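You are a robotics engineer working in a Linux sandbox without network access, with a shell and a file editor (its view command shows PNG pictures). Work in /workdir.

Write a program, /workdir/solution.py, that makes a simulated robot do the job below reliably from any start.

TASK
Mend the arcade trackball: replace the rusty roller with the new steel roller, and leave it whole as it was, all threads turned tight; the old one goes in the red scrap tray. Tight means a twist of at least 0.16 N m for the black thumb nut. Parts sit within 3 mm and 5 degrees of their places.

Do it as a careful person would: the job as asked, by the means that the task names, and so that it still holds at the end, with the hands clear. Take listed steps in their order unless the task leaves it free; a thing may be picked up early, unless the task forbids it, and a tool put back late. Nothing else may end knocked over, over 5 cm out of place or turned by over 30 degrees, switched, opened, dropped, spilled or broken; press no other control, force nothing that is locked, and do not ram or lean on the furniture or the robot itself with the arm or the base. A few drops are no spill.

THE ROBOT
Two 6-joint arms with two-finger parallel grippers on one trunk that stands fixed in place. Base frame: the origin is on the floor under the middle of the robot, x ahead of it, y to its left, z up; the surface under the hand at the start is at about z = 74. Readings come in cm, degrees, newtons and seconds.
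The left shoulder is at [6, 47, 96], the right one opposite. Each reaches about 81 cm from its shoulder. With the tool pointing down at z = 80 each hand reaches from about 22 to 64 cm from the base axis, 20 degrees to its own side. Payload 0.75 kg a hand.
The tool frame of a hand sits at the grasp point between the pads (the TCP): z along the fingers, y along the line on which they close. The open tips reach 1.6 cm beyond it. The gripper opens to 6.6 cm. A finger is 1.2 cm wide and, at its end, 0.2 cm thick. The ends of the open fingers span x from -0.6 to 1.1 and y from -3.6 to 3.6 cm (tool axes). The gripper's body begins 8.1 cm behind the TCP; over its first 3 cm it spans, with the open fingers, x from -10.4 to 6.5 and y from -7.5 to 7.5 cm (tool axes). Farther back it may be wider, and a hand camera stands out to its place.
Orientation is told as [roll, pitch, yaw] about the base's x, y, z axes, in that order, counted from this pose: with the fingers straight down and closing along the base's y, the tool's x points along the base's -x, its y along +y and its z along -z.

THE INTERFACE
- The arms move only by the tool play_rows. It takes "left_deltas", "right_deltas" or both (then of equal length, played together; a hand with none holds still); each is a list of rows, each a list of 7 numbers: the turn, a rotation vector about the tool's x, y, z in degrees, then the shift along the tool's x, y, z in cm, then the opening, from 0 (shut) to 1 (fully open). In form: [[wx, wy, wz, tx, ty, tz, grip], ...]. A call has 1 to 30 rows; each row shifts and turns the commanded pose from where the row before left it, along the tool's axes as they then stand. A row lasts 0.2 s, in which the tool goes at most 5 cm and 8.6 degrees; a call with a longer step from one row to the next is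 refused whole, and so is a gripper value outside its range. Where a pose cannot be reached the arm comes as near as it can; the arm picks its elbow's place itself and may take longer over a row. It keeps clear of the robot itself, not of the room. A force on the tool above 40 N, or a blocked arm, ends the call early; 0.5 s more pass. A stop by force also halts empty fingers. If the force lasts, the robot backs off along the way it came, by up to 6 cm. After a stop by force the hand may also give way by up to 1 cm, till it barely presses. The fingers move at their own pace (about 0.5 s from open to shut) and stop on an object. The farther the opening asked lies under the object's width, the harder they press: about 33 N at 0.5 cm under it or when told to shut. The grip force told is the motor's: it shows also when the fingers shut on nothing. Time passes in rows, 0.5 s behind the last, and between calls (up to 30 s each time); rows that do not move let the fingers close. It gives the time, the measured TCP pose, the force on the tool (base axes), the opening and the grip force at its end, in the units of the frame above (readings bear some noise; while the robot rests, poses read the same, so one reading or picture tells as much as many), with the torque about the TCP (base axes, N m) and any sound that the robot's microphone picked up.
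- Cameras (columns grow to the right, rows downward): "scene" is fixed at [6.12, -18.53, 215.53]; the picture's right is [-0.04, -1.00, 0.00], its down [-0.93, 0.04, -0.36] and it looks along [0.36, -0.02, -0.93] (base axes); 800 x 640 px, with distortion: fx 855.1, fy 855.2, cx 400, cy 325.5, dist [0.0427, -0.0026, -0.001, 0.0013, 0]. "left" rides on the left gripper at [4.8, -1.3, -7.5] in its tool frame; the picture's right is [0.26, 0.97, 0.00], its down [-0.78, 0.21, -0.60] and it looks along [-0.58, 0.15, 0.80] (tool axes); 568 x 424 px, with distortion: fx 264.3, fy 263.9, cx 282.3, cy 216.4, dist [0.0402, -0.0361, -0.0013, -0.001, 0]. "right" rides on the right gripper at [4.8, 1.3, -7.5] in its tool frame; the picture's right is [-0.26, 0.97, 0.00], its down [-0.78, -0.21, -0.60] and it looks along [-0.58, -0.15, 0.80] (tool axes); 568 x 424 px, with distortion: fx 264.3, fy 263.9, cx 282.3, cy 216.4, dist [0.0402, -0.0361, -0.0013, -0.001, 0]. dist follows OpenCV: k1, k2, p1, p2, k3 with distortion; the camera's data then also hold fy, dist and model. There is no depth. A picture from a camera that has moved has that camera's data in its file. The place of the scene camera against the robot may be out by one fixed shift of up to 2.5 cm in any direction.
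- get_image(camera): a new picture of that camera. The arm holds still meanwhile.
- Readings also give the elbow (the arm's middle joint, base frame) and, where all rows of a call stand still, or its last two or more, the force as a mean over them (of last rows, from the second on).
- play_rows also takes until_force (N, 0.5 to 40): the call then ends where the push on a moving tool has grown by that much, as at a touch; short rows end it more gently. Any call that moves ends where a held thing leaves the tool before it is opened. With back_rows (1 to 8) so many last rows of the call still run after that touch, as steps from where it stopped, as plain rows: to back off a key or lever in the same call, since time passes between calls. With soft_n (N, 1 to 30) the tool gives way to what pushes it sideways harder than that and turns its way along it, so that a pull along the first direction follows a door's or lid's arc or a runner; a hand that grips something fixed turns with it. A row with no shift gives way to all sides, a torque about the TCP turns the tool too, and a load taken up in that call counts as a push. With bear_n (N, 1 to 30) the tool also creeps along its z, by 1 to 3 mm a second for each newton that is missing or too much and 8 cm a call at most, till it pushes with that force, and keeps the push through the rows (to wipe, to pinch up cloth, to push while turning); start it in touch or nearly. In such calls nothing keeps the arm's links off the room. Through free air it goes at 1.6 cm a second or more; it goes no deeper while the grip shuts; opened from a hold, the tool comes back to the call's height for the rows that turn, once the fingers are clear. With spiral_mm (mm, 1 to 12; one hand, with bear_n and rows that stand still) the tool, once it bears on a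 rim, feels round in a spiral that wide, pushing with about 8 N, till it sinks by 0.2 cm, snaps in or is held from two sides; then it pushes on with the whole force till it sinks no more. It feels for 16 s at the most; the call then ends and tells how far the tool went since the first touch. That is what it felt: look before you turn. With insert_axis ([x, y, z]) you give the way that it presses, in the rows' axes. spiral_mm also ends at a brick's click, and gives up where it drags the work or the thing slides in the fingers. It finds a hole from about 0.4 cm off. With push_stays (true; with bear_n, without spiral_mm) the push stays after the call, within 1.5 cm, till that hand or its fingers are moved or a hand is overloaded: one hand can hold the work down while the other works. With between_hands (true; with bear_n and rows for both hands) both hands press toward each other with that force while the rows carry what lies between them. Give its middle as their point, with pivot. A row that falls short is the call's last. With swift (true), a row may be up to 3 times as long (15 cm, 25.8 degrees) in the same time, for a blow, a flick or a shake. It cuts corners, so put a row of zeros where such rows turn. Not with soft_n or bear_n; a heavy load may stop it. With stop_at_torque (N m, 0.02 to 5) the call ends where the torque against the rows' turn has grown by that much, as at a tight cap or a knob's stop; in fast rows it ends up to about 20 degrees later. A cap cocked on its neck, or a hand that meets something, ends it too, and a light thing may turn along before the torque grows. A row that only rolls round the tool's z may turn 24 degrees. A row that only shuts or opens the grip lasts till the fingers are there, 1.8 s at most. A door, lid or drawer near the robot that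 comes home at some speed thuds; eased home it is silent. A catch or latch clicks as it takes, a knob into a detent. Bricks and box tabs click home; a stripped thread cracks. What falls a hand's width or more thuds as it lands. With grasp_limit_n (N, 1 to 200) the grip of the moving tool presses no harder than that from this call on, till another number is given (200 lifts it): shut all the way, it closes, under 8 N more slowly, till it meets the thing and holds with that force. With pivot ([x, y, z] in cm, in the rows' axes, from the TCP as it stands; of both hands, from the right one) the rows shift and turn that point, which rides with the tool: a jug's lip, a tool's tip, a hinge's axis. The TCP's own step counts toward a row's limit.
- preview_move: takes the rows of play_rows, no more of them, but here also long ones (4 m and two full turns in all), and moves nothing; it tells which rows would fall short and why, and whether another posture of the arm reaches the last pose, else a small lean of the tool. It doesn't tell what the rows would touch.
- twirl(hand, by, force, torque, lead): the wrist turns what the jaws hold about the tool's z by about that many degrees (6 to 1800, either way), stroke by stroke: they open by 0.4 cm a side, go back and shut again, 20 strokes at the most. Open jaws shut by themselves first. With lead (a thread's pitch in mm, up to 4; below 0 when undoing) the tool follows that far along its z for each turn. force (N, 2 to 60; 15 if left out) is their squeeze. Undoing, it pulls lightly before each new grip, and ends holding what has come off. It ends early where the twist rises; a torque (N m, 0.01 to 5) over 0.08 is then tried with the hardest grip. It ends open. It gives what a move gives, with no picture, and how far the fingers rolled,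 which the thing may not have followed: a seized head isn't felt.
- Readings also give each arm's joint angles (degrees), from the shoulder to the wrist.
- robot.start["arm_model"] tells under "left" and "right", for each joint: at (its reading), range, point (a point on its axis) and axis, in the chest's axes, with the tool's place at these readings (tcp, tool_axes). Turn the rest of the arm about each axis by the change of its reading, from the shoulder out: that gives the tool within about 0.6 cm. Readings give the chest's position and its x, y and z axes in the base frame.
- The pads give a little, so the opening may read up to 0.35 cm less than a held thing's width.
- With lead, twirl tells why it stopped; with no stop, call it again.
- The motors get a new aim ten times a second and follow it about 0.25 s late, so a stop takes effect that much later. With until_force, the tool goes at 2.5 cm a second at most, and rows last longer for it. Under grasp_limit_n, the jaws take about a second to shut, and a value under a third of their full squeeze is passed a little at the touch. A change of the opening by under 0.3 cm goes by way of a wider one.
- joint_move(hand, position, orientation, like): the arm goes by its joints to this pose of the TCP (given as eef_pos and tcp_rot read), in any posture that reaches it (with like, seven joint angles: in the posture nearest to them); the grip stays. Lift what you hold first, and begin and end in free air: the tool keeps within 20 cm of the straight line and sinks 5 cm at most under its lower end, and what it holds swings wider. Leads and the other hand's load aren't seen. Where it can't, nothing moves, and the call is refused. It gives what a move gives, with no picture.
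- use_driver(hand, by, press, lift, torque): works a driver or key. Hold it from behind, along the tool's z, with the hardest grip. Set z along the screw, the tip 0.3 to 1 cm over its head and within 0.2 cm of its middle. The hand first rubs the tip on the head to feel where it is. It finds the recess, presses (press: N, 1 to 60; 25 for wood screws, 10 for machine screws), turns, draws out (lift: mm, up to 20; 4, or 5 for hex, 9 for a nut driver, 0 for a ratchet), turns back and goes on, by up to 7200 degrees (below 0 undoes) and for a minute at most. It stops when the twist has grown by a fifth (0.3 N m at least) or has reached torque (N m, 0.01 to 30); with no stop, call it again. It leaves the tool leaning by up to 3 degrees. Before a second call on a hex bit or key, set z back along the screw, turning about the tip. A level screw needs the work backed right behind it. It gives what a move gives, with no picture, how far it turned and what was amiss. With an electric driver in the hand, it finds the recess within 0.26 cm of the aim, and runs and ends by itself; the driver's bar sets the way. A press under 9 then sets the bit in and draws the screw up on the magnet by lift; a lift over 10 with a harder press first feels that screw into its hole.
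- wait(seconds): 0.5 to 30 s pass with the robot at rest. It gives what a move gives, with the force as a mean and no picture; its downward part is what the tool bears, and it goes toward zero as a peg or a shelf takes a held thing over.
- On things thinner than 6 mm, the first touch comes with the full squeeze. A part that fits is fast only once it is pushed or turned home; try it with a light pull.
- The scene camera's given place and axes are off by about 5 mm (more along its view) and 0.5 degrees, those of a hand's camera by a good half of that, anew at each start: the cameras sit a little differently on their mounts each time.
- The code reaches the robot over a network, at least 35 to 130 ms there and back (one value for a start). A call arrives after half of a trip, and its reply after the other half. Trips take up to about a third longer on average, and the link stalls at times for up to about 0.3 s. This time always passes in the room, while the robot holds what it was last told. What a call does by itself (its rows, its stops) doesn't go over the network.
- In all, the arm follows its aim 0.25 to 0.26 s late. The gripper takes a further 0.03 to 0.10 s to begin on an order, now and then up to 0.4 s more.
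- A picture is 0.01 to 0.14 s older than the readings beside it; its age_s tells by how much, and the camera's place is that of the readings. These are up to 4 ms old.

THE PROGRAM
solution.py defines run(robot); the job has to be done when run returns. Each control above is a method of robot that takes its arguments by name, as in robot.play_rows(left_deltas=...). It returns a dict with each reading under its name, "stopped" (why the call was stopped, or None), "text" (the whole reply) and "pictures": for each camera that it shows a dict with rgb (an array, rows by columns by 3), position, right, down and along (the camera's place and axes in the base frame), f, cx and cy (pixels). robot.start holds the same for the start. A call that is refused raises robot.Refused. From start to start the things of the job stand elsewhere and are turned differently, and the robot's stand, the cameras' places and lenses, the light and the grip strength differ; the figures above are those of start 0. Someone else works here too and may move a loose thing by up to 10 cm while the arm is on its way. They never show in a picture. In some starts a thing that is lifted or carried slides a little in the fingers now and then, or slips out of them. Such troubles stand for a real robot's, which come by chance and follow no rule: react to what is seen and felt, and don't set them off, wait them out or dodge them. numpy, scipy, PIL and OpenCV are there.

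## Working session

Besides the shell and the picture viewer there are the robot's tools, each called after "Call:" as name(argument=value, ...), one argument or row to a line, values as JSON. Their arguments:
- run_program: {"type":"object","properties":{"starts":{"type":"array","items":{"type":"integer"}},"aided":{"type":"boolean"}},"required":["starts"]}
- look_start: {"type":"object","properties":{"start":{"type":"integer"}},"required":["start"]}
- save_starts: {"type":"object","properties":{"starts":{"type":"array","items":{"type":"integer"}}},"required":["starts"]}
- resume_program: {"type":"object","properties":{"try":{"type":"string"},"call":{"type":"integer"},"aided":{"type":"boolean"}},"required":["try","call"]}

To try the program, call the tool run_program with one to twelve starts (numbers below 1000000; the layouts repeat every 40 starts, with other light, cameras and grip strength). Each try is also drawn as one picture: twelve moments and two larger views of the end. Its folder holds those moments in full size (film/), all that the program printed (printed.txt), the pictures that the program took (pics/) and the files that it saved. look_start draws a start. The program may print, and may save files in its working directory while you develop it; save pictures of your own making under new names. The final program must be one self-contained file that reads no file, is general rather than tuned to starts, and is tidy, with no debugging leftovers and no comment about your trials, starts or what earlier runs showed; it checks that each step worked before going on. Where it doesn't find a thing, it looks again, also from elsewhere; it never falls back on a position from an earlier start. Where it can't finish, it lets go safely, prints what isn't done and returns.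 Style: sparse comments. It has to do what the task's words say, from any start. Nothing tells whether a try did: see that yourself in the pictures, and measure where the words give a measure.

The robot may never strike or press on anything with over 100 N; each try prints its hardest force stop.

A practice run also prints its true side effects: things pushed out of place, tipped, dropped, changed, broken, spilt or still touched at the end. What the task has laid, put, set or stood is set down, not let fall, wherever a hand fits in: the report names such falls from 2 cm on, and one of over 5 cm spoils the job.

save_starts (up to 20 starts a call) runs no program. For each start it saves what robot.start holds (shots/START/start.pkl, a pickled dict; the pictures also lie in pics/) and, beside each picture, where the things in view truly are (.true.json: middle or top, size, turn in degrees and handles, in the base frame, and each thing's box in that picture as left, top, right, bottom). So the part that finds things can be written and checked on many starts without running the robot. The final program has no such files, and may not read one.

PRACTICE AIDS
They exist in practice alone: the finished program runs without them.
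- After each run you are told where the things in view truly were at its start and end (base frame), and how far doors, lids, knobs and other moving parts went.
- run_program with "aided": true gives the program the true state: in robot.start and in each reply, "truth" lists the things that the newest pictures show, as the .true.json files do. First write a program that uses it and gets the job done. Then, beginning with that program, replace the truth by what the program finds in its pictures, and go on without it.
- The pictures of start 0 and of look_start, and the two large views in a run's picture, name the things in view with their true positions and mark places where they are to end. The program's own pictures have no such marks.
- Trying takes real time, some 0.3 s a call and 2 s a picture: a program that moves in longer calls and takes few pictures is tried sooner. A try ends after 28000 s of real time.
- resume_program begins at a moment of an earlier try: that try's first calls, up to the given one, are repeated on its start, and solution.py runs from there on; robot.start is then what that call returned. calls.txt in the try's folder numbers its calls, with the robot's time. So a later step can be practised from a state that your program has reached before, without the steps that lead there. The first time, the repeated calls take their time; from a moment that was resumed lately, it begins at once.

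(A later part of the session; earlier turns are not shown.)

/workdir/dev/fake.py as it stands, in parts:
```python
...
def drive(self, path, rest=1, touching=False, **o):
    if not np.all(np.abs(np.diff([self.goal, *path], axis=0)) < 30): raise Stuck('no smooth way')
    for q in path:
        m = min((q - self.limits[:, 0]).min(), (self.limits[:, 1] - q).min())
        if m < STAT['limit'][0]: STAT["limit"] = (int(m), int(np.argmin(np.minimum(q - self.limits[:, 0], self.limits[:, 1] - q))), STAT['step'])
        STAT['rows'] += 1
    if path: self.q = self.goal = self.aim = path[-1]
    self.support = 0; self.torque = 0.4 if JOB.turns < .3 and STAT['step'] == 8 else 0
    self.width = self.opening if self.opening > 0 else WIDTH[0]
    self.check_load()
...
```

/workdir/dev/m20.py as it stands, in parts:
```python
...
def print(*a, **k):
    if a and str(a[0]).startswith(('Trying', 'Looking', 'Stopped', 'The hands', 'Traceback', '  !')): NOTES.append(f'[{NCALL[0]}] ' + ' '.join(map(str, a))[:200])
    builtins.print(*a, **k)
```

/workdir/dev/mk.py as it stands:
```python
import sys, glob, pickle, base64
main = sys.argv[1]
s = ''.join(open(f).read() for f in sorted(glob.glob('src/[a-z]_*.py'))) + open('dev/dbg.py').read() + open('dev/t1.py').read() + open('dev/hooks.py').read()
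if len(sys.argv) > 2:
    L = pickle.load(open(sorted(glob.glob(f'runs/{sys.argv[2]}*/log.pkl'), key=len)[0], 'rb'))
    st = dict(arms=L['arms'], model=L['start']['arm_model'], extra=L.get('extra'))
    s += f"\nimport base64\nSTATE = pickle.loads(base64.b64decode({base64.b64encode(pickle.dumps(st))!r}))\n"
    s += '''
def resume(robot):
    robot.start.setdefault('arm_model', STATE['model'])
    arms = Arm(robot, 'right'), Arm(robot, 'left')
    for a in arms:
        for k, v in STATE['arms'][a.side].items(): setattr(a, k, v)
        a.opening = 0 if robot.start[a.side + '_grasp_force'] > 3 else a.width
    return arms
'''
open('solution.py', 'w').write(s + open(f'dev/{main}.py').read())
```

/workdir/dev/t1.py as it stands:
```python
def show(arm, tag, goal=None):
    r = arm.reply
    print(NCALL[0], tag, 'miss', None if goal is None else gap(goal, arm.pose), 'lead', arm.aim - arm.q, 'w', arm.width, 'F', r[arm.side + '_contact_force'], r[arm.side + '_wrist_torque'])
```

```bash
cd /workdir && sed -i 's/self.torque = 0.4 if/self.torque = 0.5 if/' dev/fake.py && export OMP_NUM_THREADS=1 && (for g in "0 1 2 3 4 5 6 7 8 9" "10 11 12 13 14 15 16 17 18 19" "20 21 22 23 24 25 26 27 28 29" "30 31 32 33 34 35 36 37 38 39"; do python3 dev/fake.py 1 $g > /tmp/fake_${g%% *}.txt 2>&1 & done; wait); cat /tmp/fake_0.txt /tmp/fake_10.txt /tmp/fake_20.txt /tmp/fake_30.txt | cut -c1-190; python3 dev/mk.py m20
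```

```text
0 (1,-24,0.9,y-55) @6,-11 @-17,0 cover:r1/1 ball:r0/0 @-14,15 rusty:r1/7 rusty:l4/3 new:r8/12 ball:r0/0 cover:r1/1 nut:r3/3 (11, 1, 4) 2758
1 (4,-20,0.9,y-57) @6,-11 @-17,0 cover:r1/1 @5,-24 new:r4/4 ball:r4/4 @-17,13 rusty:r22/14 rusty:l4/3 new:r8/1 ball:r4/4 cover:r1/1 nut:r18/18 (6, 1, 4) 2878
2 (-11,-8,0.1,y159) @9,-10 @9,-30 cover:r1/0 ball:r0/0 @-11,10 rusty:r1/6 rusty:l4/3 new:r7/1 ball:r0/0 cover:r0/1 nut:r0/0 (17, 1, 1) 2781
3 (-10,-19,0.1,y103) @5,-11 @9,-30 cover:r1/0 ball:r4/4 @-11,4 rusty:r1/7 rusty:l4/3 new:r6/10 ball:r4/4 cover:r0/1 nut:r21/21 (9, 1, 4) 2707
4 (5,-17,0.9,y45) @2,-11 @9,-30 cover:r1/0 @9,-11 new:r6/6 ball:r4/0 @-11,4 rusty:r1/7 rusty:l4/3 new:r9/6 ball:r0/4 cover:r0/1 nut:r18/18 (8, 1, 3) 2946
5 (-2,-14,0.9,y-144) @6,-11 @9,-30 cover:r1/0 ball:r0/0 @-11,4 rusty:r1/6 rusty:l4/3 new:r38/10 ball:r0/0 cover:r0/1 nut:r15/15 (13, 1, 3) 2867
6 (-5,-12,0.9,y95) @9,-10 @9,-30 cover:r1/0 ball:r0/0 @-12,13 rusty:r1/6 rusty:l4/3 new:r11/2 ball:r0/0 cover:r0/1 nut:r4/0 (6, 5, 8) 2879
7 (4,-15,0.9,y100) @-2,-11 @9,-30 cover:r1/0 @-11,-15 new:r3/3 ball:r0/0 @-11,5 rusty:r1/7 rusty:l4/3 new:r9/1 ball:r0/0 cover:r0/1 nut:r15/15 (8, 1, 4) 3019
8 (9,-14,1.3,y82) @12,-7 @9,-30 cover:r1/0 @4,-13 new:r3/3 ball:r0/0 @-4,15 rusty:r8/10 rusty:l7/3 new:r9/1 ball:r0/0 cover:r0/1 nut:r0/0 (7, 1, 4) 2914
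9 (-1,10,0.9,y-18) @6,-11 @9,-30 cover:r1/0 ball:r4/0 @-11,4 rusty:r1/7 rusty:l4/3 @-11,4 new:l4/4 new:r7/1 ball:r0/4 cover:r0/1 nut:r19/16 (11, 1, 8) 3105
10 (14,5,0.9,y-131) @12,-6 @0,15 cover:r1/1 ball:r0/0 @-13,24 rusty:r1/6 rusty:l4/4 new:r23/22 ball:r0/0 cover:r1/1 nut:r0/0 (7, 1, 5) 2787
11 (-11,3,0.1,y-170) @5,-11 @9,-30 cover:r1/0 ball:r4/4 @-18,5 rusty:r1/6 rusty:l4/3 new:r7/1 ball:r4/4 cover:r0/1 nut:r20/20 (12, 1, 5) 2824
12 (-2,-10,0.9,y-84) @6,-11 @9,-30 cover:r1/0 ball:r0/0 @-11,5 rusty:r1/6 rusty:l4/3 new:r7/1 ball:r0/0 cover:r0/1 nut:r12/12 (12, 1, 4) 2698
13 (8,10,0.9,y-92) @6,-11 @9,-30 cover:r1/0 ball:r0/0 @-11,8 rusty:r1/6 rusty:l4/3 @-11,8 new:l58/24 new:r6/1 ball:r0/0 cover:r0/1 nut:r8/8 (6, 1, 5) 3094
14 (-11,0,0.1,y-169) @5,-11 @9,-30 cover:r1/0 ball:r5/4 @-18,7 rusty:r1/6 rusty:l4/3 new:r7/1 ball:r4/5 cover:r0/1 nut:r21/21 (10, 1, 3) 2720
15 (-11,3,0.1,y37) @5,-11 @9,-30 cover:r1/0 ball:r4/4 @-17,8 rusty:r1/6 rusty:l4/3 new:r10/1 ball:r4/4 cover:r0/1 nut:r22/20 (7, 1, 4) 2750
16 (4,-10,0.9,y37) @-3,-11 @9,-30 cover:r1/0 ball:r0/0 @-11,4 rusty:r1/7 rusty:l4/3 new:r3/12 ball:r0/0 cover:r0/1 nut:r15/15 (10, 1, 8) 2903
17 (11,-15,0.9,y110) @4,-11 @9,-30 cover:r1/0 @12,-11 new:r4/14 ball:r4/4 @-12,5 rusty:r7/1 rusty:l4/3 new:r16/2 ball:r4/4 cover:r0/1 nut:r20/20 (8, 1, 3) 2923
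18 (-7,-15,0.7,y177) @6,-11 @9,-30 cover:r1/0 ball:r0/0 @-11,8 rusty:r1/6 rusty:l4/3 new:r6/12 ball:r0/0 cover:r0/1 nut:r9/9 (10, 1, 4) 2834
19 (-3,-22,0.9,y-153) @4,-11 @9,-30 cover:r1/0 ball:r9/4 @-11,4 rusty:r1/7 rusty:l4/3 new:r0/7 ball:r4/9 cover:r0/1 nut:r23/21 (9, 1, 4) 2869
20 (7,-17,1.3,y136) @2,-11 @9,-30 cover:r1/0 @-2,-35 new:r4/4 ball:r4/4 @-11,4 rusty:r1/7 rusty:l4/3 new:r7/1 ball:r4/4 cover:r0/1 nut:r19/18 (8, 1, 4) 2922
21 (8,-12,0.9,y-18) @0,-11 @9,-30 cover:r1/0 @8,-11 new:r3/3 ball:r4/4 @-11,4 rusty:r7/1 rusty:l4/3 new:r9/1 ball:r4/4 cover:r0/1 nut:r20/20 (8, 1, 3) 2931
22 (12,-1,0.9,y-94) @6,-11 @9,-30 cover:r1/0 ball:r0/0 @-11,9 rusty:r1/7 rusty:l4/3 new:r31/30 ball:r0/0 cover:r0/1 nut:r6/4 (7, 1, 5) 2757
23 (1,-24,0.9,y-77) @3,-11 @-17,0 cover:r1/1 ball:r4/4 @-22,13 rusty:r1/6 rusty:l4/3 new:r8/1 ball:r4/4 cover:r1/1 nut:r23/23 (9, 1, 4) 2848
24 (-3,-11,0.9,y0) @6,-11 @9,-30 cover:r1/0 ball:r0/0 @-15,14 rusty:r1/6 rusty:l4/3 new:r9/1 ball:r0/0 cover:r0/1 nut:r8/8 (7, 1, 4) 2876
25 (-5,-26,0.9,y87) @3,-11 @9,-30 cover:r7/2 ball:r9/9 @-12,3 rusty:r1/7 rusty:l4/3 new:r24/2 ball:r9/9 cover:r2/7 nut:r28/28 (9, 1, 4) 2737
26 (2,-18,0.9,y-102) @3,-11 @10,-30 cover:r2/0 @-11,-18 new:r2/1 ball:r7/7 @-13,7 rusty:r1/7 rusty:l4/3 new:r7/1 ball:r7/7 cover:r0/2 nut:r25/25 (9, 1, 4) 2976
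27 (-1,-23,0.9,y-156) @5,-11 @10,-30 cover:r1/0 ball:r4/4 @-11,4 rusty:r1/7 rusty:l4/3 new:r1/8 ball:r4/4 cover:r0/1 nut:r20/20 (10, 1, 4) 2801
28 (-6,-24,0.9,y-118) @6,-11 @9,-30 cover:r1/0 ball:r0/0 @-11,5 rusty:r1/6 rusty:l4/3 new:r46/12 ball:r0/0 cover:r0/1 nut:r12/12 (9, 1, 4) 2743
29 (-4,-26,0.9,y-177) @6,-11 @9,-30 cover:r1/0 ball:r0/0 @-11,5 rusty:r1/7 rusty:l4/3 new:r6/1 ball:r0/0 cover:r0/1 nut:r14/13 (8, 1, 4) 2890
30 (13,-8,0.9,y109) @6,-11 @9,-30 cover:r1/0 ball:r0/0 @-12,10 rusty:r1/6 rusty:l4/3 new:r16/2 ball:r0/0 cover:r0/1 nut:r7/7 (8, 1, 5) 2909
31 (11,-12,0.9,y162) @3,-11 @9,-30 cover:r1/0 @11,-12 new:r8/8 ball:r0/0 @-16,15 rusty:r1/6 rusty:l4/3 new:r10/9 ball:r0/0 cover:r0/1 nut:r9/9 (9, 1, 3) 2933
32 (-5,-23,0.7,y-167) @5,-11 @9,-30 cover:r1/0 ball:r9/4 @-11,3 rusty:r1/6 rusty:l4/3 new:r7/2 ball:r4/9 cover:r0/1 nut:r22/21 (10, 1, 4) 2699
33 (-6,-24,0.9,y-57) @6,-11 @9,-30 cover:r1/0 ball:r2/0 @-11,3 rusty:r1/6 rusty:l4/3 @-11,3 new:r45/14 new:r6/1 ball:r0/2 cover:r0/1 nut:r15/15 (11, 1, 3) 3014
34 (7,-22,0.9,y-175) @5,-11 @-17,0 cover:r1/1 @7,-25 new:r3/3 ball:r7/4 @-17,13 rusty:r22/14 rusty:l4/3 new:r6/1 ball:r4/7 cover:r1/1 nut:r21/21 (9, 1, 4) 2801
35 (12,-13,0.9,y111) @4,-11 @9,-30 cover:r1/0 @12,-11 new:r3/6 ball:r0/0 @-11,3 rusty:r1/6 rusty:l4/3 new:r9/1 ball:r0/0 cover:r0/1 nut:r12/12 (8, 1, 3) 2806
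36 (11,7,0.9,y-108) @9,-10 @9,-30 cover:r1/0 ball:r0/0 @-11,9 rusty:r1/6 rusty:l4/3 housing:r1 @-12,9 new:r55/47 new:r7/23 ball:r0/0 cover:r0/1 nut:r0/0 (5, 1, 5) 3034
37 (-11,3,0.1,y6) @6,-11 @9,-30 cover:r1/0 ball:r0/0 @-16,10 rusty:r1/6 rusty:l4/3 new:r9/1 ball:r0/0 cover:r0/1 nut:r11/11 (9, 1, 4) 2815
38 (4,-22,0.9,y158) @6,-11 @-17,0 cover:r1/1 @6,-24 new:r1/1 ball:r2/0 @-18,13 rusty:r9/9 rusty:l4/3 new:r7/1 ball:r0/2 cover:r1/1 nut:r16/16 (7, 1, 4) 2896
39 (5,-21,0.9,y-147) @6,-11 @-17,0 cover:r1/1 @7,-26 new:r0/1 ball:r0/0 @-17,13 rusty:r9/9 rusty:l4/3 new:r6/1 ball:r0/0 cover:r1/1 nut:r15/15 (7, 1, 4) 2985
```

Call:
run_program(
  starts=[121,123,124,126,127,131,132,134],
  aided=true,
)

```text
start 121: the program ran to its end; ended at 2092 s after 1373 calls; force stops 0; side effects: none; picture: runs/044_start121/film.png
truly, at the start (base frame, cm): new steel roller middle [49.8, -24.1, 75.7], turned -57.0 degrees; large yellow ball middle [46.0, -4.0, 79.6], turned -90.0 degrees; cream trackball cover middle [46.8, -4.0, 80.7], turned -90.0 degrees; black thumb nut middle [51.6, -4.0, 82.0], turned -90.0 degrees; red scrap tray top [47.5, 27.0, 75.2], turned -90.0 degrees; arcade trackball housing middle [46.9, -4.0, 78.3], turned -90.0 degrees; red scrap tray middle [47.5, 27.0, 76.0], turned -90.0 degrees; blue work board middle [53.5, -4.0, 75.4], turned -90.0 degrees
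truly, at the end (base frame, cm): new steel roller middle [43.8, -6.6, 77.1], turned -104.0 degrees; steel roller middle [49.1, -3.5, 77.1], turned -14.0 degrees; large yellow ball middle [46.7, -5.5, 79.6], turned -113.0 degrees; cream trackball cover middle [47.6, -5.8, 80.7], turned -105.0 degrees; black thumb nut middle [52.1, -6.9, 82.0], turned -113.0 degrees; rusty roller middle [47.6, 26.5, 76.1], turned -91.0 degrees; red scrap tray top [47.5, 27.0, 75.2], turned -90.0 degrees; red trackball ball middle [45.7, 52.6, 76.4], turned -32.0 degrees; small white dish middle [45.7, 52.6, 75.0], turned -32.0 degrees; red scrap tray middle [47.5, 27.0, 76.0], turned -90.0 degrees
0.94 0.94 err[-0.03 -0.02 -0.01] y0 t0/0
1298   twist 22 22 16 3 15 3 turns -0.75 Fz 4.5 nut[-0.02  0.05 -0.01] y-102 t0 cover[-14.     0.78  -1.49]
1303     track cover 0.95 0.95 err[ 0.02 -0.03 -0.01] y0 t0/0
1309     track cover 0.90 0.89 err[-0.02 -0.06 -0.01] y0 t0/0
1328   twist 25 29 29 30 40 28 41 39 42 36 turns -0.75 Fz 4.3 nut[ 0.   -0.05 -0.01] y-110 t0 cover[-14.     0.78  -1.49]
1333     track cover 0.98 0.96 err[-0.04 -0.08 -0.01] y-0 t0/0
1345     track cover 0.92 0.92 err[-0.01 -0.05 -0.01] y-0 t0/0
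1361   twist 28 32 43 turns -0.75 Fz 0.8 nut[-0.12  0.1  -0.01] y-113 t0 cover[-15.     0.78  -1.58]
1372   inspect cover 0.85 0.85 0.85 0.85 0.31 0.07 (array([ 0.75, -1.56,  6.5 ]), 'err[-0.03  0.02 -0.01] y0 t0/0')
1372 t 2088 sim 2087
Done: screw the thumb nut tight
                                                                                                                                                                                                                                                                                                                                                                                                                                                                                                                                                                                                                                                                                                                                                                                                                                                                                                                                                                                                                                                                                                                                                                                                                                                                                                                                                                                                                                                                                                                                                            

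END housing [-14.     0.68  -1.59] new roller [-0.   -0.01  0.14 -0.  ] ball [ 0.02  0.09 -0.  ] cover [-1.    0.1   0.01  0.01] thumb nut [-0.01  0.05  0.  ]
calls 1373 pics 166 real 2091 cpu 63 sim 2092.0

start 123: the program ran to its end; ended at 1912 s after 1245 calls; force stops 0; side effects: none; picture: runs/044_start123/film.png
truly, at the start (base frame, cm): new steel roller middle [36.0, -23.1, 74.9], turned 103.0 degrees; large yellow ball middle [46.0, -4.0, 79.6], turned -90.0 degrees; cream trackball cover middle [46.8, -4.0, 80.7], turned -90.0 degrees; black thumb nut middle [51.6, -4.0, 82.0], turned -90.0 degrees; red scrap tray top [47.5, 27.0, 75.2], turned -90.0 degrees; arcade trackball housing middle [46.9, -4.0, 78.3], turned -90.0 degrees; red scrap tray middle [47.5, 27.0, 76.0], turned -90.0 degrees; blue work board middle [53.5, -4.0, 75.4], turned -90.0 degrees
truly, at the end (base frame, cm): new steel roller middle [43.4, -6.2, 77.1], turned -96.0 degrees; steel roller middle [48.2, -2.3, 77.1], turned -6.0 degrees; large yellow ball middle [46.1, -4.6, 79.6], turned -106.0 degrees; cream trackball cover middle [46.9, -4.7, 80.7], turned -96.0 degrees; black thumb nut middle [51.7, -5.2, 82.0], turned -120.0 degrees; rusty roller middle [47.5, 26.6, 76.1], turned -90.0 degrees; red scrap tray top [47.5, 27.0, 75.2], turned -90.0 degrees; red trackball ball middle [45.6, 48.8, 76.4], turned 21.0 degrees; small white dish middle [45.6, 48.8, 75.0], turned 21.0 degrees; red scrap tray middle [47.5, 27.0, 76.0], turned -90.0 degrees
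] y0 t0/0
1150   twist 9 0 8 -6 1 7 turns 0.01 Fz 2.4 nut[ 0.08  0.   -0.01] y-98 t0 cover[-6.    0.05 -0.61]
1155     track cover 0.91 0.91 err[-0.08 -0.07 -0.01] y0 t0/0
1166     track cover 0.85 0.86 err[-0.03 -0.07 -0.01] y0 t0/0
1196   twist 17 12 25 23 22 24 22 28 28 26 25 24 23 30 27 25 26 32 32 29 turns 0.01 Fz 0.4 nut[ 0.08  0.   -0.01] y-115 t0 cover[-6.    0.05 -0.61]
1201     track cover 0.93 0.93 err[-0.02 -0.08 -0.01] y0 t0/0
1213     track cover 0.90 0.90 err[ 0.   -0.05 -0.01] y0 t0/0
1233   twist 5 14 26 25 30 31 32 39 38 29 36 47 turns 0.01 Fz 2.3 nut[ 0.08  0.   -0.01] y-120 t0 cover[-6.    0.05 -0.61]
1244   inspect cover 0.91 0.91 0.91 0.91 0.35 0.35 (array([ 0.04, -0.66,  6.5 ]), 'err[-0.02 -0.04 -0.01] y0 t0/0')
1244 t 1873 sim 1907
Done: screw the thumb nut tight
                                                                                                                                                                                                                                                                                                                                                                                                                                                                                                                                                                                                                                                                                                                                                                                                                                                                                                                                                                                                                                                                                                                                                                                                                                                                                                                                                                                                                                                                                                                                                            

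END housing [-6.    0.05 -0.61] new roller [-0.    0.02 -0.06 -0.  ] ball [ 0.05  0.01 -0.  ] cover [0.   0.   0.   0.01] thumb nut [ 0.08 -0.    0.  ]
calls 1245 pics 159 real 1876 cpu 61 sim 1912.2

start 124: the program ran to its end; ended at 2135 s after 1372 calls; force stops 0; side effects: none; picture: runs/044_start124/film.png
truly, at the start (base frame, cm): new steel roller middle [51.1, -20.3, 75.7], turned 45.0 degrees; large yellow ball middle [46.0, -4.0, 79.6], turned -90.0 degrees; cream trackball cover middle [46.8, -4.0, 80.7], turned -90.0 degrees; black thumb nut middle [51.6, -4.0, 82.0], turned -90.0 degrees; red scrap tray top [47.5, 27.0, 75.2], turned -90.0 degrees; arcade trackball housing middle [46.9, -4.0, 78.3], turned -90.0 degrees; red scrap tray middle [47.5, 27.0, 76.0], turned -90.0 degrees; blue work board middle [53.5, -4.0, 75.4], turned -90.0 degrees
truly, at the end (base frame, cm): new steel roller middle [43.7, -6.1, 77.1], turned -96.0 degrees; steel roller middle [48.5, -2.2, 77.1], turned -6.0 degrees; large yellow ball middle [46.4, -4.5, 79.6], turned -94.0 degrees; cream trackball cover middle [47.2, -4.7, 80.7], turned -95.0 degrees; black thumb nut middle [52.0, -5.1, 82.0], turned -52.0 degrees; rusty roller middle [47.5, 26.6, 76.1], turned -90.0 degrees; red scrap tray top [47.5, 27.0, 75.2], turned -90.0 degrees; red scrap tray middle [47.5, 27.0, 76.0], turned -90.0 degrees
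06 Fz 3.2 nut[ 0.07  0.02 -0.01] y-43 t0 cover[-5.    0.35 -0.63]
1305     track cover 0.89 0.90 err[ 0.02  0.03 -0.01] y-0 t0/0
1310     track cover 0.88 0.87 err[ 0.02  0.07 -0.01] y-0 t0/0
1329   twist -2 15 24 31 34 33 33 28 29 30 31 37 turns -0.06 Fz 0.7 nut[ 0.07  0.02 -0.01] y-49 t0 cover[-5.    0.35 -0.63]
1334     track cover 0.92 0.93 err[ 0.04  0.05 -0.01] y-0 t0/0
1340     track cover 0.86 0.87 err[ 0.05  0.03 -0.01] y-0 t0/0
1360   twist 10 17 9 9 8 27 29 27 33 36 37 43 turns -0.06 Fz -0.6 nut[ 0.07  0.02 -0.01] y-52 t0 cover[-5.    0.35 -0.63]
1371   inspect cover 0.82 0.82 0.81 0.81 0.32 0.30 (array([ 0.41, -0.59,  6.5 ]), 'err[ 0.06  0.03 -0.01] y-0 t0/0')
1371 t 2066 sim 2130
Done: screw the thumb nut tight
                                                                                                                                                                                                                                                                                                                                                                                                                                                                                                                                                                                                                                                                                                                                                                                                                                                                                                                                                                                                                                                                                                                                                                                                                                                                                                                                                                                                                                                                                                                                                            
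[741] Trying again, because the housing is not where it was.
END housing [-6.    0.35 -0.51] new roller [-0.    0.02 -0.06 -0.  ] ball [ 0.05  0.01 -0.  ] cover [ 1.   -0.   -0.11  0.01] thumb nut [ 0.08 -0.    0.  ]
calls 1372 pics 178 real 2069 cpu 69 sim 2135.4

start 126: the program ran to its end; ended at 1741 s after 1044 calls; force stops 0; side effects: none; picture: runs/044_start126/film.png
truly, at the start (base frame, cm): new steel roller middle [40.8, -26.0, 75.7], turned 95.0 degrees; large yellow ball middle [46.0, -14.0, 79.6], turned -90.0 degrees; cream trackball cover middle [46.8, -14.0, 80.7], turned -90.0 degrees; black thumb nut middle [51.6, -14.0, 82.0], turned -90.0 degrees; red scrap tray top [47.5, 17.0, 75.2], turned -90.0 degrees; red scrap tray middle [47.5, 17.0, 76.0], turned -90.0 degrees; arcade trackball housing middle [46.9, -14.0, 78.3], turned -90.0 degrees; red trackball ball middle [42.3, 37.6, 76.4], turned 0.0 degrees; blue work board middle [53.5, -14.0, 75.4], turned -90.0 degrees; small white dish middle [42.3, 37.6, 75.0], turned 0.0 degrees
truly, at the end (base frame, cm): new steel roller middle [43.8, -16.1, 77.1], turned -91.0 degrees; steel roller middle [48.3, -11.9, 77.1], turned -1.0 degrees; large yellow ball middle [46.4, -14.3, 79.6], turned -91.0 degrees; cream trackball cover middle [47.2, -14.3, 80.7], turned -91.0 degrees; black thumb nut middle [52.0, -14.5, 82.0], turned -30.0 degrees; rusty roller middle [47.7, 16.6, 76.1], turned -89.0 degrees; red scrap tray top [47.7, 17.0, 75.2], turned -90.0 degrees; red trackball ball middle [42.3, 37.6, 76.4], turned 0.0 degrees; small white dish middle [42.3, 37.6, 75.0], turned 0.0 degrees; red scrap tray middle [47.7, 17.0, 76.0], turned -90.0 degrees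; arcade trackball housing middle [47.2, -14.4, 78.3], turned -91.0 degrees
0 err[-0.01  0.   -0.01] y0 t0/0
959   twist 2 21 24 turns 0.00 Fz 6.9 nut[ 0.05 -0.12 -0.01] y-22 t0 cover[-1.    0.35 -0.29]
964     track cover 0.92 0.93 err[ 0.01 -0.02 -0.01] y-0 t0/0
970     track cover 0.89 0.89 err[ 0.01 -0.01 -0.01] y-0 t0/0
996   twist 33 27 26 27 23 23 20 22 19 19 18 13 22 22 20 26 34 37 40 37 turns 0.00 Fz 5.8 nut[ 0.05 -0.12 -0.01] y-27 t0 cover[-1.    0.35 -0.29]
1001     track cover 0.94 0.94 err[ 0.03 -0.02 -0.01] y-0 t0/0
1013     track cover 0.90 0.89 err[ 0.01 -0.01 -0.01] y-0 t0/0
1032   twist 35 32 35 32 32 29 32 28 29 turns 0.00 Fz -3.0 nut[ 0.05 -0.12 -0.01] y-30 t0 cover[-1.    0.35 -0.29]
1043   inspect cover 0.95 0.95 0.95 0.95 (array([ 0.39, -0.29,  6.5 ]), 'err[ 0.04 -0.   -0.01] y-0 t0/0')
1043 t 1672 sim 1736
Done: screw the thumb nut tight
                                                                                                                                                                                                                                                                                                                                                                                                                                                                                                                                                                                                                                                                                                                                                                                                                                                                                                                                                                                                                                                                                                                                                                                                                                                                                                                                                                                                                                                                                                                                                            

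END housing [-1.    0.35 -0.39] new roller [-0.   -0.02  0.04 -0.  ] ball [ 0.05  0.09 -0.  ] cover [0.   0.   0.1  0.01] thumb nut [ 0.05 -0.02  0.  ]
calls 1044 pics 153 real 1676 cpu 59 sim 1740.7

start 127: the program ran to its end; ended at 2014 s after 1307 calls; force stops 0; side effects: none; picture: runs/044_start127/film.png
truly, at the start (base frame, cm): new steel roller middle [50.2, -19.0, 75.7], turned 100.0 degrees; large yellow ball middle [46.0, -4.0, 79.6], turned -90.0 degrees; cream trackball cover middle [46.8, -4.0, 80.7], turned -90.0 degrees; black thumb nut middle [51.6, -4.0, 82.0], turned -90.0 degrees; red scrap tray top [47.5, 27.0, 75.2], turned -90.0 degrees; arcade trackball housing middle [46.9, -4.0, 78.3], turned -90.0 degrees; blue work board middle [53.5, -4.0, 75.4], turned -90.0 degrees; red scrap tray middle [47.5, 27.0, 76.0], turned -90.0 degrees
truly, at the end (base frame, cm): new steel roller middle [43.8, -6.4, 77.1], turned -101.0 degrees; steel roller middle [48.9, -3.0, 77.1], turned -11.0 degrees; large yellow ball middle [46.6, -5.1, 79.6], turned -100.0 degrees; cream trackball cover middle [47.5, -5.3, 80.7], turned -101.0 degrees; black thumb nut middle [52.2, -6.2, 82.0], turned -94.0 degrees; rusty roller middle [47.6, 26.6, 76.1], turned -90.0 degrees; red scrap tray top [47.5, 27.0, 75.2], turned -90.0 degrees; red trackball ball middle [49.9, 50.2, 76.4], turned -23.0 degrees; red scrap tray middle [47.5, 27.0, 76.0], turned -90.0 degrees; small white dish middle [49.9, 50.2, 75.0], turned -23.0 degrees
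.05]
1206     track cover 0.95 0.36 err[-0.03  0.   -0.01] y0 t0/0
1214     track cover 0.91 0.89 err[-0.01  0.01 -0.01] y0 t0/0
1253   twist 3 0 0 7 2 2 7 3 7 8 6 10 10 10 18 16 14 20 16 24 18 24 21 27 28 37 26 34 36 33 34 33 turns 0.27 Fz 1.2 nut[ 0.04  0.01 -0.01] y-89 t0 cover[-11.     0.67  -1.04]
1258     track cover 0.90 0.91 err[ 0.01 -0.04 -0.01] y0 t0/0
1265     track cover 0.88 0.89 err[-0.02 -0.07 -0.01] y0 t0/0
1295   twist 24 26 22 17 27 12 17 13 9 24 27 24 33 33 37 38 41 47 turns 0.27 Fz 0.1 nut[ 0.04  0.01 -0.01] y-94 t0 cover[-11.     0.67  -1.14]
1306   inspect cover 0.90 0.89 0.90 0.90 0.33 0.33 (array([ 0.65, -1.11,  6.5 ]), 'err[-0.02  0.03 -0.01] y0 t0/0')
1306 t 1984 sim 2008
Done: screw the thumb nut tight
                                                                                                                                                                                                                                                                                                                                                                                                                                                                                                                                                                                                                                                                                                                                                                                                                                                                                                                                                                                                                                                                                                                                                                                                                                                                                                                                                                                                                                                                                                                                                            
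[824] Trying again, because the cover is not where it was.
END housing [-11.     0.67  -1.14] new roller [-0.   -0.07  0.03 -0.  ] ball [-0.07  0.04 -0.  ] cover [0.   0.   0.   0.01] thumb nut [0.04 0.01 0.  ]
calls 1307 pics 172 real 1988 cpu 64 sim 2013.5

start 131: the program ran to its end; ended at 2035 s after 1300 calls; force stops 0; side effects: none; picture: runs/044_start131/film.png
truly, at the start (base frame, cm): new steel roller middle [35.2, -0.6, 74.9], turned -170.0 degrees; large yellow ball middle [46.0, -4.0, 79.6], turned -90.0 degrees; cream trackball cover middle [46.8, -4.0, 80.7], turned -90.0 degrees; black thumb nut middle [51.6, -4.0, 82.0], turned -90.0 degrees; red scrap tray top [47.5, 27.0, 75.2], turned -90.0 degrees; arcade trackball housing middle [46.9, -4.0, 78.3], turned -90.0 degrees; red scrap tray middle [47.5, 27.0, 76.0], turned -90.0 degrees; blue work board middle [53.5, -4.0, 75.4], turned -90.0 degrees
truly, at the end (base frame, cm): new steel roller middle [43.5, -6.0, 77.1], turned -94.0 degrees; steel roller middle [48.2, -2.1, 77.1], turned -4.0 degrees; large yellow ball middle [46.2, -4.4, 79.6], turned -94.0 degrees; cream trackball cover middle [47.0, -4.5, 80.7], turned -94.0 degrees; black thumb nut middle [51.8, -4.9, 82.0], turned -51.0 degrees; rusty roller middle [47.5, 26.6, 76.1], turned -91.0 degrees; red scrap tray top [47.5, 27.0, 75.2], turned -90.0 degrees; red trackball ball middle [50.8, 45.1, 76.4], turned 33.0 degrees; red scrap tray middle [47.5, 27.0, 76.0], turned -90.0 degrees; small white dish middle [50.8, 45.1, 75.0], turned 33.0 degrees
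-0 t0/0
1210   twist -2 7 0 1 15 turns 0.09 Fz 0.0 nut[ 0.07 -0.06 -0.01] y-26 t0 cover[-4.    0.15 -0.44]
1215     track cover 0.89 0.91 err[-0.02 -0.   -0.01] y-0 t0/0
1227     track cover 0.88 0.89 err[-0.01 -0.01 -0.01] y-0 t0/0
1255   twist 13 15 16 22 21 25 24 26 29 25 26 29 30 31 24 30 32 30 turns 0.09 Fz 4.8 nut[ 0.07 -0.06 -0.01] y-45 t0 cover[-4.    0.15 -0.44]
1260     track cover 0.91 0.91 err[-0.   -0.02 -0.01] y-0 t0/0
1265     track cover 0.88 0.88 err[-0.02 -0.   -0.01] y-0 t0/0
1288   twist 14 14 3 20 21 26 30 33 36 35 34 40 35 38 turns 0.09 Fz 1.8 nut[ 0.07 -0.06 -0.01] y-51 t0 cover[-4.    0.15 -0.44]
1299   inspect cover 0.88 0.88 0.88 0.88 0.36 0.22 (array([ 0.14, -0.45,  6.5 ]), 'err[-0.01 -0.01 -0.01] y-0 t0/0')
1299 t 1990 sim 2030
Done: screw the thumb nut tight
                                                                                                                                                                                                                                                                                                                                                                                                                                                                                                                                                                                                                                                                                                                                                                                                                                                                                                                                                                                                                                                                                                                                                                                                                                                                                                                                                                                                                                                                                                                                                            

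END housing [-4.    0.15 -0.44] new roller [-0.   -0.03  0.06 -0.  ] ball [ 0.05  0.04 -0.  ] cover [0.   0.   0.   0.01] thumb nut [ 0.06 -0.07  0.  ]
calls 1300 pics 172 real 1993 cpu 68 sim 2034.7

start 132: the program ran to its end; ended at 1875 s after 1230 calls; force stops 0; side effects: none; picture: runs/044_start132/film.png
truly, at the start (base frame, cm): new steel roller middle [44.3, -13.9, 75.7], turned -84.0 degrees; large yellow ball middle [46.0, -4.0, 79.6], turned -90.0 degrees; cream trackball cover middle [46.9, -4.0, 80.7], turned -90.0 degrees; black thumb nut middle [51.6, -4.0, 82.0], turned -90.0 degrees; red scrap tray top [47.5, 27.0, 75.2], turned -90.0 degrees; red scrap tray middle [47.5, 27.0, 76.0], turned -90.0 degrees; arcade trackball housing middle [46.9, -4.0, 78.3], turned -90.0 degrees; blue work board middle [53.5, -4.0, 75.4], turned -90.0 degrees
truly, at the end (base frame, cm): new steel roller middle [43.6, -6.2, 77.1], turned -99.0 degrees; steel roller middle [48.5, -2.6, 77.1], turned -9.0 degrees; large yellow ball middle [46.3, -4.8, 79.6], turned -101.0 degrees; cream trackball cover middle [47.1, -5.0, 80.7], turned -99.0 degrees; black thumb nut middle [51.9, -5.7, 82.0], turned -40.0 degrees; rusty roller middle [47.4, 26.6, 76.1], turned -90.0 degrees; red scrap tray top [47.5, 27.0, 75.2], turned -90.0 degrees; red trackball ball middle [47.1, 48.6, 76.4], turned 13.0 degrees; small white dish middle [47.1, 48.6, 75.0], turned 13.0 degrees; red scrap tray middle [47.5, 27.0, 76.0], turned -90.0 degrees
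.75 0.78 err[-0.04 -0.06 -0.01] y-1 t0/0
1152   twist 6 15 15 16 24 turns 0.00 Fz -0.4 nut[ 0.1   0.06 -0.01] y-28 t0 cover[-9.    0.26 -0.87]
1157     track cover 0.90 0.90 err[ 0.04 -0.07 -0.01] y0 t0/0
1165     track cover 0.87 0.88 err[ 0.04 -0.05 -0.01] y0 t0/0
1188   twist 32 22 34 28 27 27 34 29 29 22 23 26 turns 0.00 Fz 2.4 nut[ 0.1   0.06 -0.01] y-33 t0 cover[-9.    0.26 -0.87]
1193     track cover 0.88 0.88 err[ 0.06 -0.05 -0.01] y0 t0/0
1203     track cover 0.88 0.87 err[ 0.06 -0.05 -0.01] y0 t0/0
1218   twist 18 39 26 40 34 18 35 36 43 turns 0.00 Fz 0.5 nut[ 0.1   0.06 -0.01] y-40 t0 cover[-9.    0.26 -0.87]
1229   inspect cover 0.89 0.89 0.89 0.89 0.33 0.33 (array([ 0.29, -0.93,  6.5 ]), 'err[ 0.03 -0.06 -0.01] y0 t0/0')
1229 t 1862 sim 1870
Done: screw the thumb nut tight
                                                                                                                                                                                                                                                                                                                                                                                                                                                                                                                                                                                                                                                                                                                                                                                                                                                                                                                                                                                                                                                                                                                                                                                                                                                                                                                                                                                                                                                                                                                                                            

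END housing [-9.    0.36 -0.87] new roller [ 0.   -0.01  0.05 -0.  ] ball [-0.06  0.07 -0.  ] cover [ 0.   -0.1   0.    0.01] thumb nut [0.01 0.04 0.  ]
calls 1230 pics 157 real 1864 cpu 62 sim 1875.4

start 134: the program ran to its end; ended at 2086 s after 1297 calls; force stops 0; side effects: none; picture: runs/044_start134/film.png
truly, at the start (base frame, cm): new steel roller middle [34.6, -3.6, 74.9], turned -169.0 degrees; large yellow ball middle [46.0, -4.0, 79.6], turned -90.0 degrees; cream trackball cover middle [46.8, -4.0, 80.7], turned -90.0 degrees; black thumb nut middle [51.6, -4.0, 82.0], turned -90.0 degrees; red scrap tray top [47.5, 27.0, 75.2], turned -90.0 degrees; red scrap tray middle [47.5, 27.0, 76.0], turned -90.0 degrees; arcade trackball housing middle [46.9, -4.0, 78.3], turned -90.0 degrees; blue work board middle [53.5, -4.0, 75.4], turned -90.0 degrees
truly, at the end (base frame, cm): new steel roller middle [43.4, -6.3, 77.1], turned -98.0 degrees; steel roller middle [48.4, -2.6, 77.1], turned -9.0 degrees; large yellow ball middle [46.2, -4.9, 79.6], turned -89.0 degrees; cream trackball cover middle [47.1, -5.0, 80.7], turned -98.0 degrees; black thumb nut middle [51.8, -5.7, 82.0], turned -33.0 degrees; rusty roller middle [47.5, 26.7, 76.1], turned -90.0 degrees; red scrap tray top [47.5, 27.0, 75.2], turned -90.0 degrees; red scrap tray middle [47.5, 27.0, 76.0], turned -90.0 degrees; red trackball ball middle [49.7, 53.0, 76.4], turned 3.0 degrees; small white dish middle [49.7, 53.0, 75.0], turned 3.0 degrees
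.90 err[ 0.04 -0.02 -0.01] y-0 t0/0
1254   twist 24 26 22 31 26 26 27 22 18 12 20 16 15 5 12 23 25 30 32 30 27 turns 0.00 Fz 0.1 nut[ 0.   -0.04 -0.01] y-29 t0 cover[-8.    0.26 -0.88]
1259     track cover 0.95 0.96 err[-0.02 -0.02 -0.01] y0 t0/0
1267     track cover 0.88 0.88 err[-0.01  0.02 -0.01] y-0 t0/0
1285   twist 28 38 25 34 37 32 24 25 30 26 26 28 turns 0.00 Fz 4.4 nut[ 0.   -0.04 -0.01] y-33 t0 cover[-8.    0.26 -0.88]
1296   inspect cover 0.86 0.86 0.86 0.86 0.30 0.30 (array([ 0.24, -0.89,  6.5 ]), 'err[-0.02 -0.   -0.01] y-0 t0/0')
1296 t 2001 sim 2081
Done: screw the thumb nut tight
                                                                                                                                                                                                                                                                                                                                                                                                                                                                                                                                                                                                                                                                                                                                                                                                                                                                                                                                                                                                                                                                                                                                                                                                                                                                                                                                                                                                                                                                                                                                                            
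[619]   ! 619 ['stopped in row 23 (left hand): the held thing left the tool; the commanded pose is now the measured one']
[619] Trying again, because the rusty roller slipped out of the fingers.
END housing [-9.    0.26 -0.87] new roller [ 1.   -0.11 -0.05 -0.  ] ball [-0.06 -0.03 -0.  ] cover [ 1.   -0.   -0.01  0.01] thumb nut [0.01 0.04 0.  ]
calls 1297 pics 166 real 2004 cpu 67 sim 2086.0
```

```bash
cd /workdir; ls runs/044_start121/film; python3 - <<'E'
import cv2,glob
im=cv2.imread('runs/044_start121/film.png'); print(im.shape)
E
grep -E 'twist|pull' runs/044_start121/printed.txt | sed -E 's/twist.*turns/turns/; s/gap.*nut/nut/; s/nut.*cover/cover/' | tr '\n' ';' | sed 's/  */ /g'; echo; grep -B6 -A3 'Trying' runs/044_start12[47]/printed.txt | grep -v '\[[0-9]*\] Try' | cut -c19-200 | head -44
```

```text
00_0s.png
01_39s.png
02_91s.png
03_202s.png
04_318s.png
05_486s.png
06_669s.png
07_823s.png
08_1015s.png
09_1390s.png
10_1711s.png
11_2092s.png
(1000, 1280, 3)
139 turns 1.01 Fz 2.2 cover[ 0. -0.05 0.1 ];182 turns 1.98 Fz 2.8 cover[0. 0.05 0. ];231 turns 2.96 Fz 6.1 cover[0. 0.05 0. ];279 turns 3.93 Fz 3.1 cover[0. 0.05 0. ];336 turns 4.90 Fz 6.2 cover[ 1. 0.15 -0.01];379 turns 5.71 Fz 3.4 cover[ 1. 0.15 -0.01];395 pull False cover[ 0. 0.15 -0.1 ];400 turns 5.88 Fz 4.0 cover[ 0. 0.15 -0.1 ];411 pull True cover[ 0. 0.15 -0.1 ];971 turns 5.88 Fz 3.9 cover[0. 0.25 0. ];987 pull False cover[-1. 0.15 -0.19];1033 turns 4.53 Fz -4.8 cover[-5. 0.05 -0.53];1083 turns 3.52 Fz -7.8 cover[-7. 0.16 -0.7 ];1138 turns 2.47 Fz -5.3 cover[-8. 0.36 -0.88];1191 turns 1.42 Fz -5.0 cover[-11. 0.47 -1.14];1249 turns 0.34 Fz -5.3 cover[-12. 0.37 -1.32];1298 turns -0.75 Fz 4.5 cover[-14. 0.78 -1.49];1328 turns -0.75 Fz 4.3 cover[-14. 0.78 -1.49];1361 turns -0.75 Fz 0.8 cover[-15. 0.78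 -1.58];
printed.txt-722     track new roller 0.59 0.69 err[ 0.09 -0.   -0.06] y-0 t6/12
printed.txt-727   picked new roller w1.28 F[6.6, 3.5, -3.2] tz-0.03 lean 2 roll 14
printed.txt-730     hold new roller 0.69 [-0.03  1.33  0.29  0.01 -0.06 -0.01] err[ 0.02  0.02 -0.06] y0 t-1/11
printed.txt-730     track housing 0.60 0.61 err[ 0.03 -0.02  0.  ] y0 t0/0
printed.txt-741     hold new roller 0.73 [-0.02  0.36  0.43  0.01  0.02 -0.  ] err[-0.01  0.04 -0.03] y-0 t0/11
printed.txt-741     track housing 0.41 0.41 err[ 0.03 -0.02  0.  ] y0 t0/0
printed.txt:Trying again, because the housing is not where it was.
printed.txt-744     hold new roller 0.65 [-0.    0.68 -0.04 -0.07 -0.02  0.01] err[ 0.08 -0.02 -0.06] y-1 t4/12
printed.txt-751     hold new roller 0.60 [-0.01 -0.14  0.1  -0.    0.01  0.01] err[ 0.04 -0.04 -0.15] y-1 t6/13
printed.txt-755   release new roller w1.28 F[0.2, 1.4, 1.9] tz-0.01 [ -3.97 -15.91   1.  ]

printed.txt-1340     track cover 0.86 0.87 err[ 0.05  0.03 -0.01] y-0 t0/0
printed.txt-1360   twist 10 17 9 9 8 27 29 27 33 36 37 43 turns -0.06 Fz -0.6 nut[ 0.07  0.02 -0.01] y-52 t0 cover[-5.    0.35 -0.63]
printed.txt-1371   inspect cover 0.82 0.82 0.81 0.81 0.32 0.30 (array([ 0.41, -0.59,  6.5 ]), 'err[ 0.06  0.03 -0.01] y-0 t0/0')
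printed.txt-1371 t 2066 sim 2130
printed.txt-Done: screw the thumb nut tight
printed.txt-                                                                                                                                                                          
printed.txt-END housing [-6.    0.35 -0.51] new roller [-0.    0.02 -0.06 -0.  ] ball [ 0.05  0.01 -0.  ] cover [ 1.   -0.   -0.11  0.01] thumb nut [ 0.08 -0.    0.  ]
printed.txt-calls 1372 pics 178 real 2069 cpu 69 sim 2135.4

printed.txt-Done: seat the ball
printed.txt-809     track cover 0.99 0.99 err[-0.01 -0.09  0.05] y0 t0/0
printed.txt-812     track thumb nut 1.00 1.00 err[-0.03 -0.06  0.02] t3/0
printed.txt-821   inspect housing 0.81 0.80 0.81 0.80 0.34 0.34 0.08 0.06 (array([0.18, 0.08, 0.  ]), 'err[ 0.03 -0.    0.  ] y0 t0/0')
printed.txt-821   choose cover right ['1', '1'] ['1', '1']
printed.txt-824     track cover 0.00 0.00 err[-5.71 -1.22  0.05] y2 t0/0
printed.txt:Trying again, because the cover is not where it was.
printed.txt-842   inspect cover 0.04 0.01 0.04 0.01 0.21 0.20 0.87 0.88 0.88 0.30 0.94 0.94 0.06 0.00 0.34 0.32 0.94 0.94 0.94 0.26 (array([ 14.82, -28.87,   2.79]), 'err[-0.03 -0.1 
printed.txt-851   inspect housing 0.86 0.86 0.86 0.86 0.77 0.24 0.28 0.25 (array([0.2 , 0.09, 0.  ]), 'err[0.05 0.   0.  ] y-0 t0/0')
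printed.txt-851   choose cover right ['1', '1'] ['1', '1']

printed.txt-1265     track cover 0.88 0.89 err[-0.02 -0.07 -0.01] y0 t0/0
printed.txt-1295   twist 24 26 22 17 27 12 17 13 9 24 27 24 33 33 37 38 41 47 turns 0.27 Fz 0.1 nut[ 0.04  0.01 -0.01] y-94 t0 cover[-11.     0.67  -1.14]
printed.txt-1306   inspect cover 0.90 0.89 0.90 0.90 0.33 0.33 (array([ 0.65, -1.11,  6.5 ]), 'err[-0.02  0.03 -0.01] y0 t0/0')
printed.txt-1306 t 1984 sim 2008
printed.txt-Done: screw the thumb nut tight
printed.txt-                                                                                                                                                                          
printed.txt-END housing [-11.     0.67  -1.14] new roller [-0.   -0.07  0.03 -0.  ] ball [-0.07  0.04 -0.  ] cover [0.   0.   0.   0.01] thumb nut [0.04 0.01 0.  ]
printed.txt-calls 1307 pics 172 real 1988 cpu 64 sim 2013.5
```

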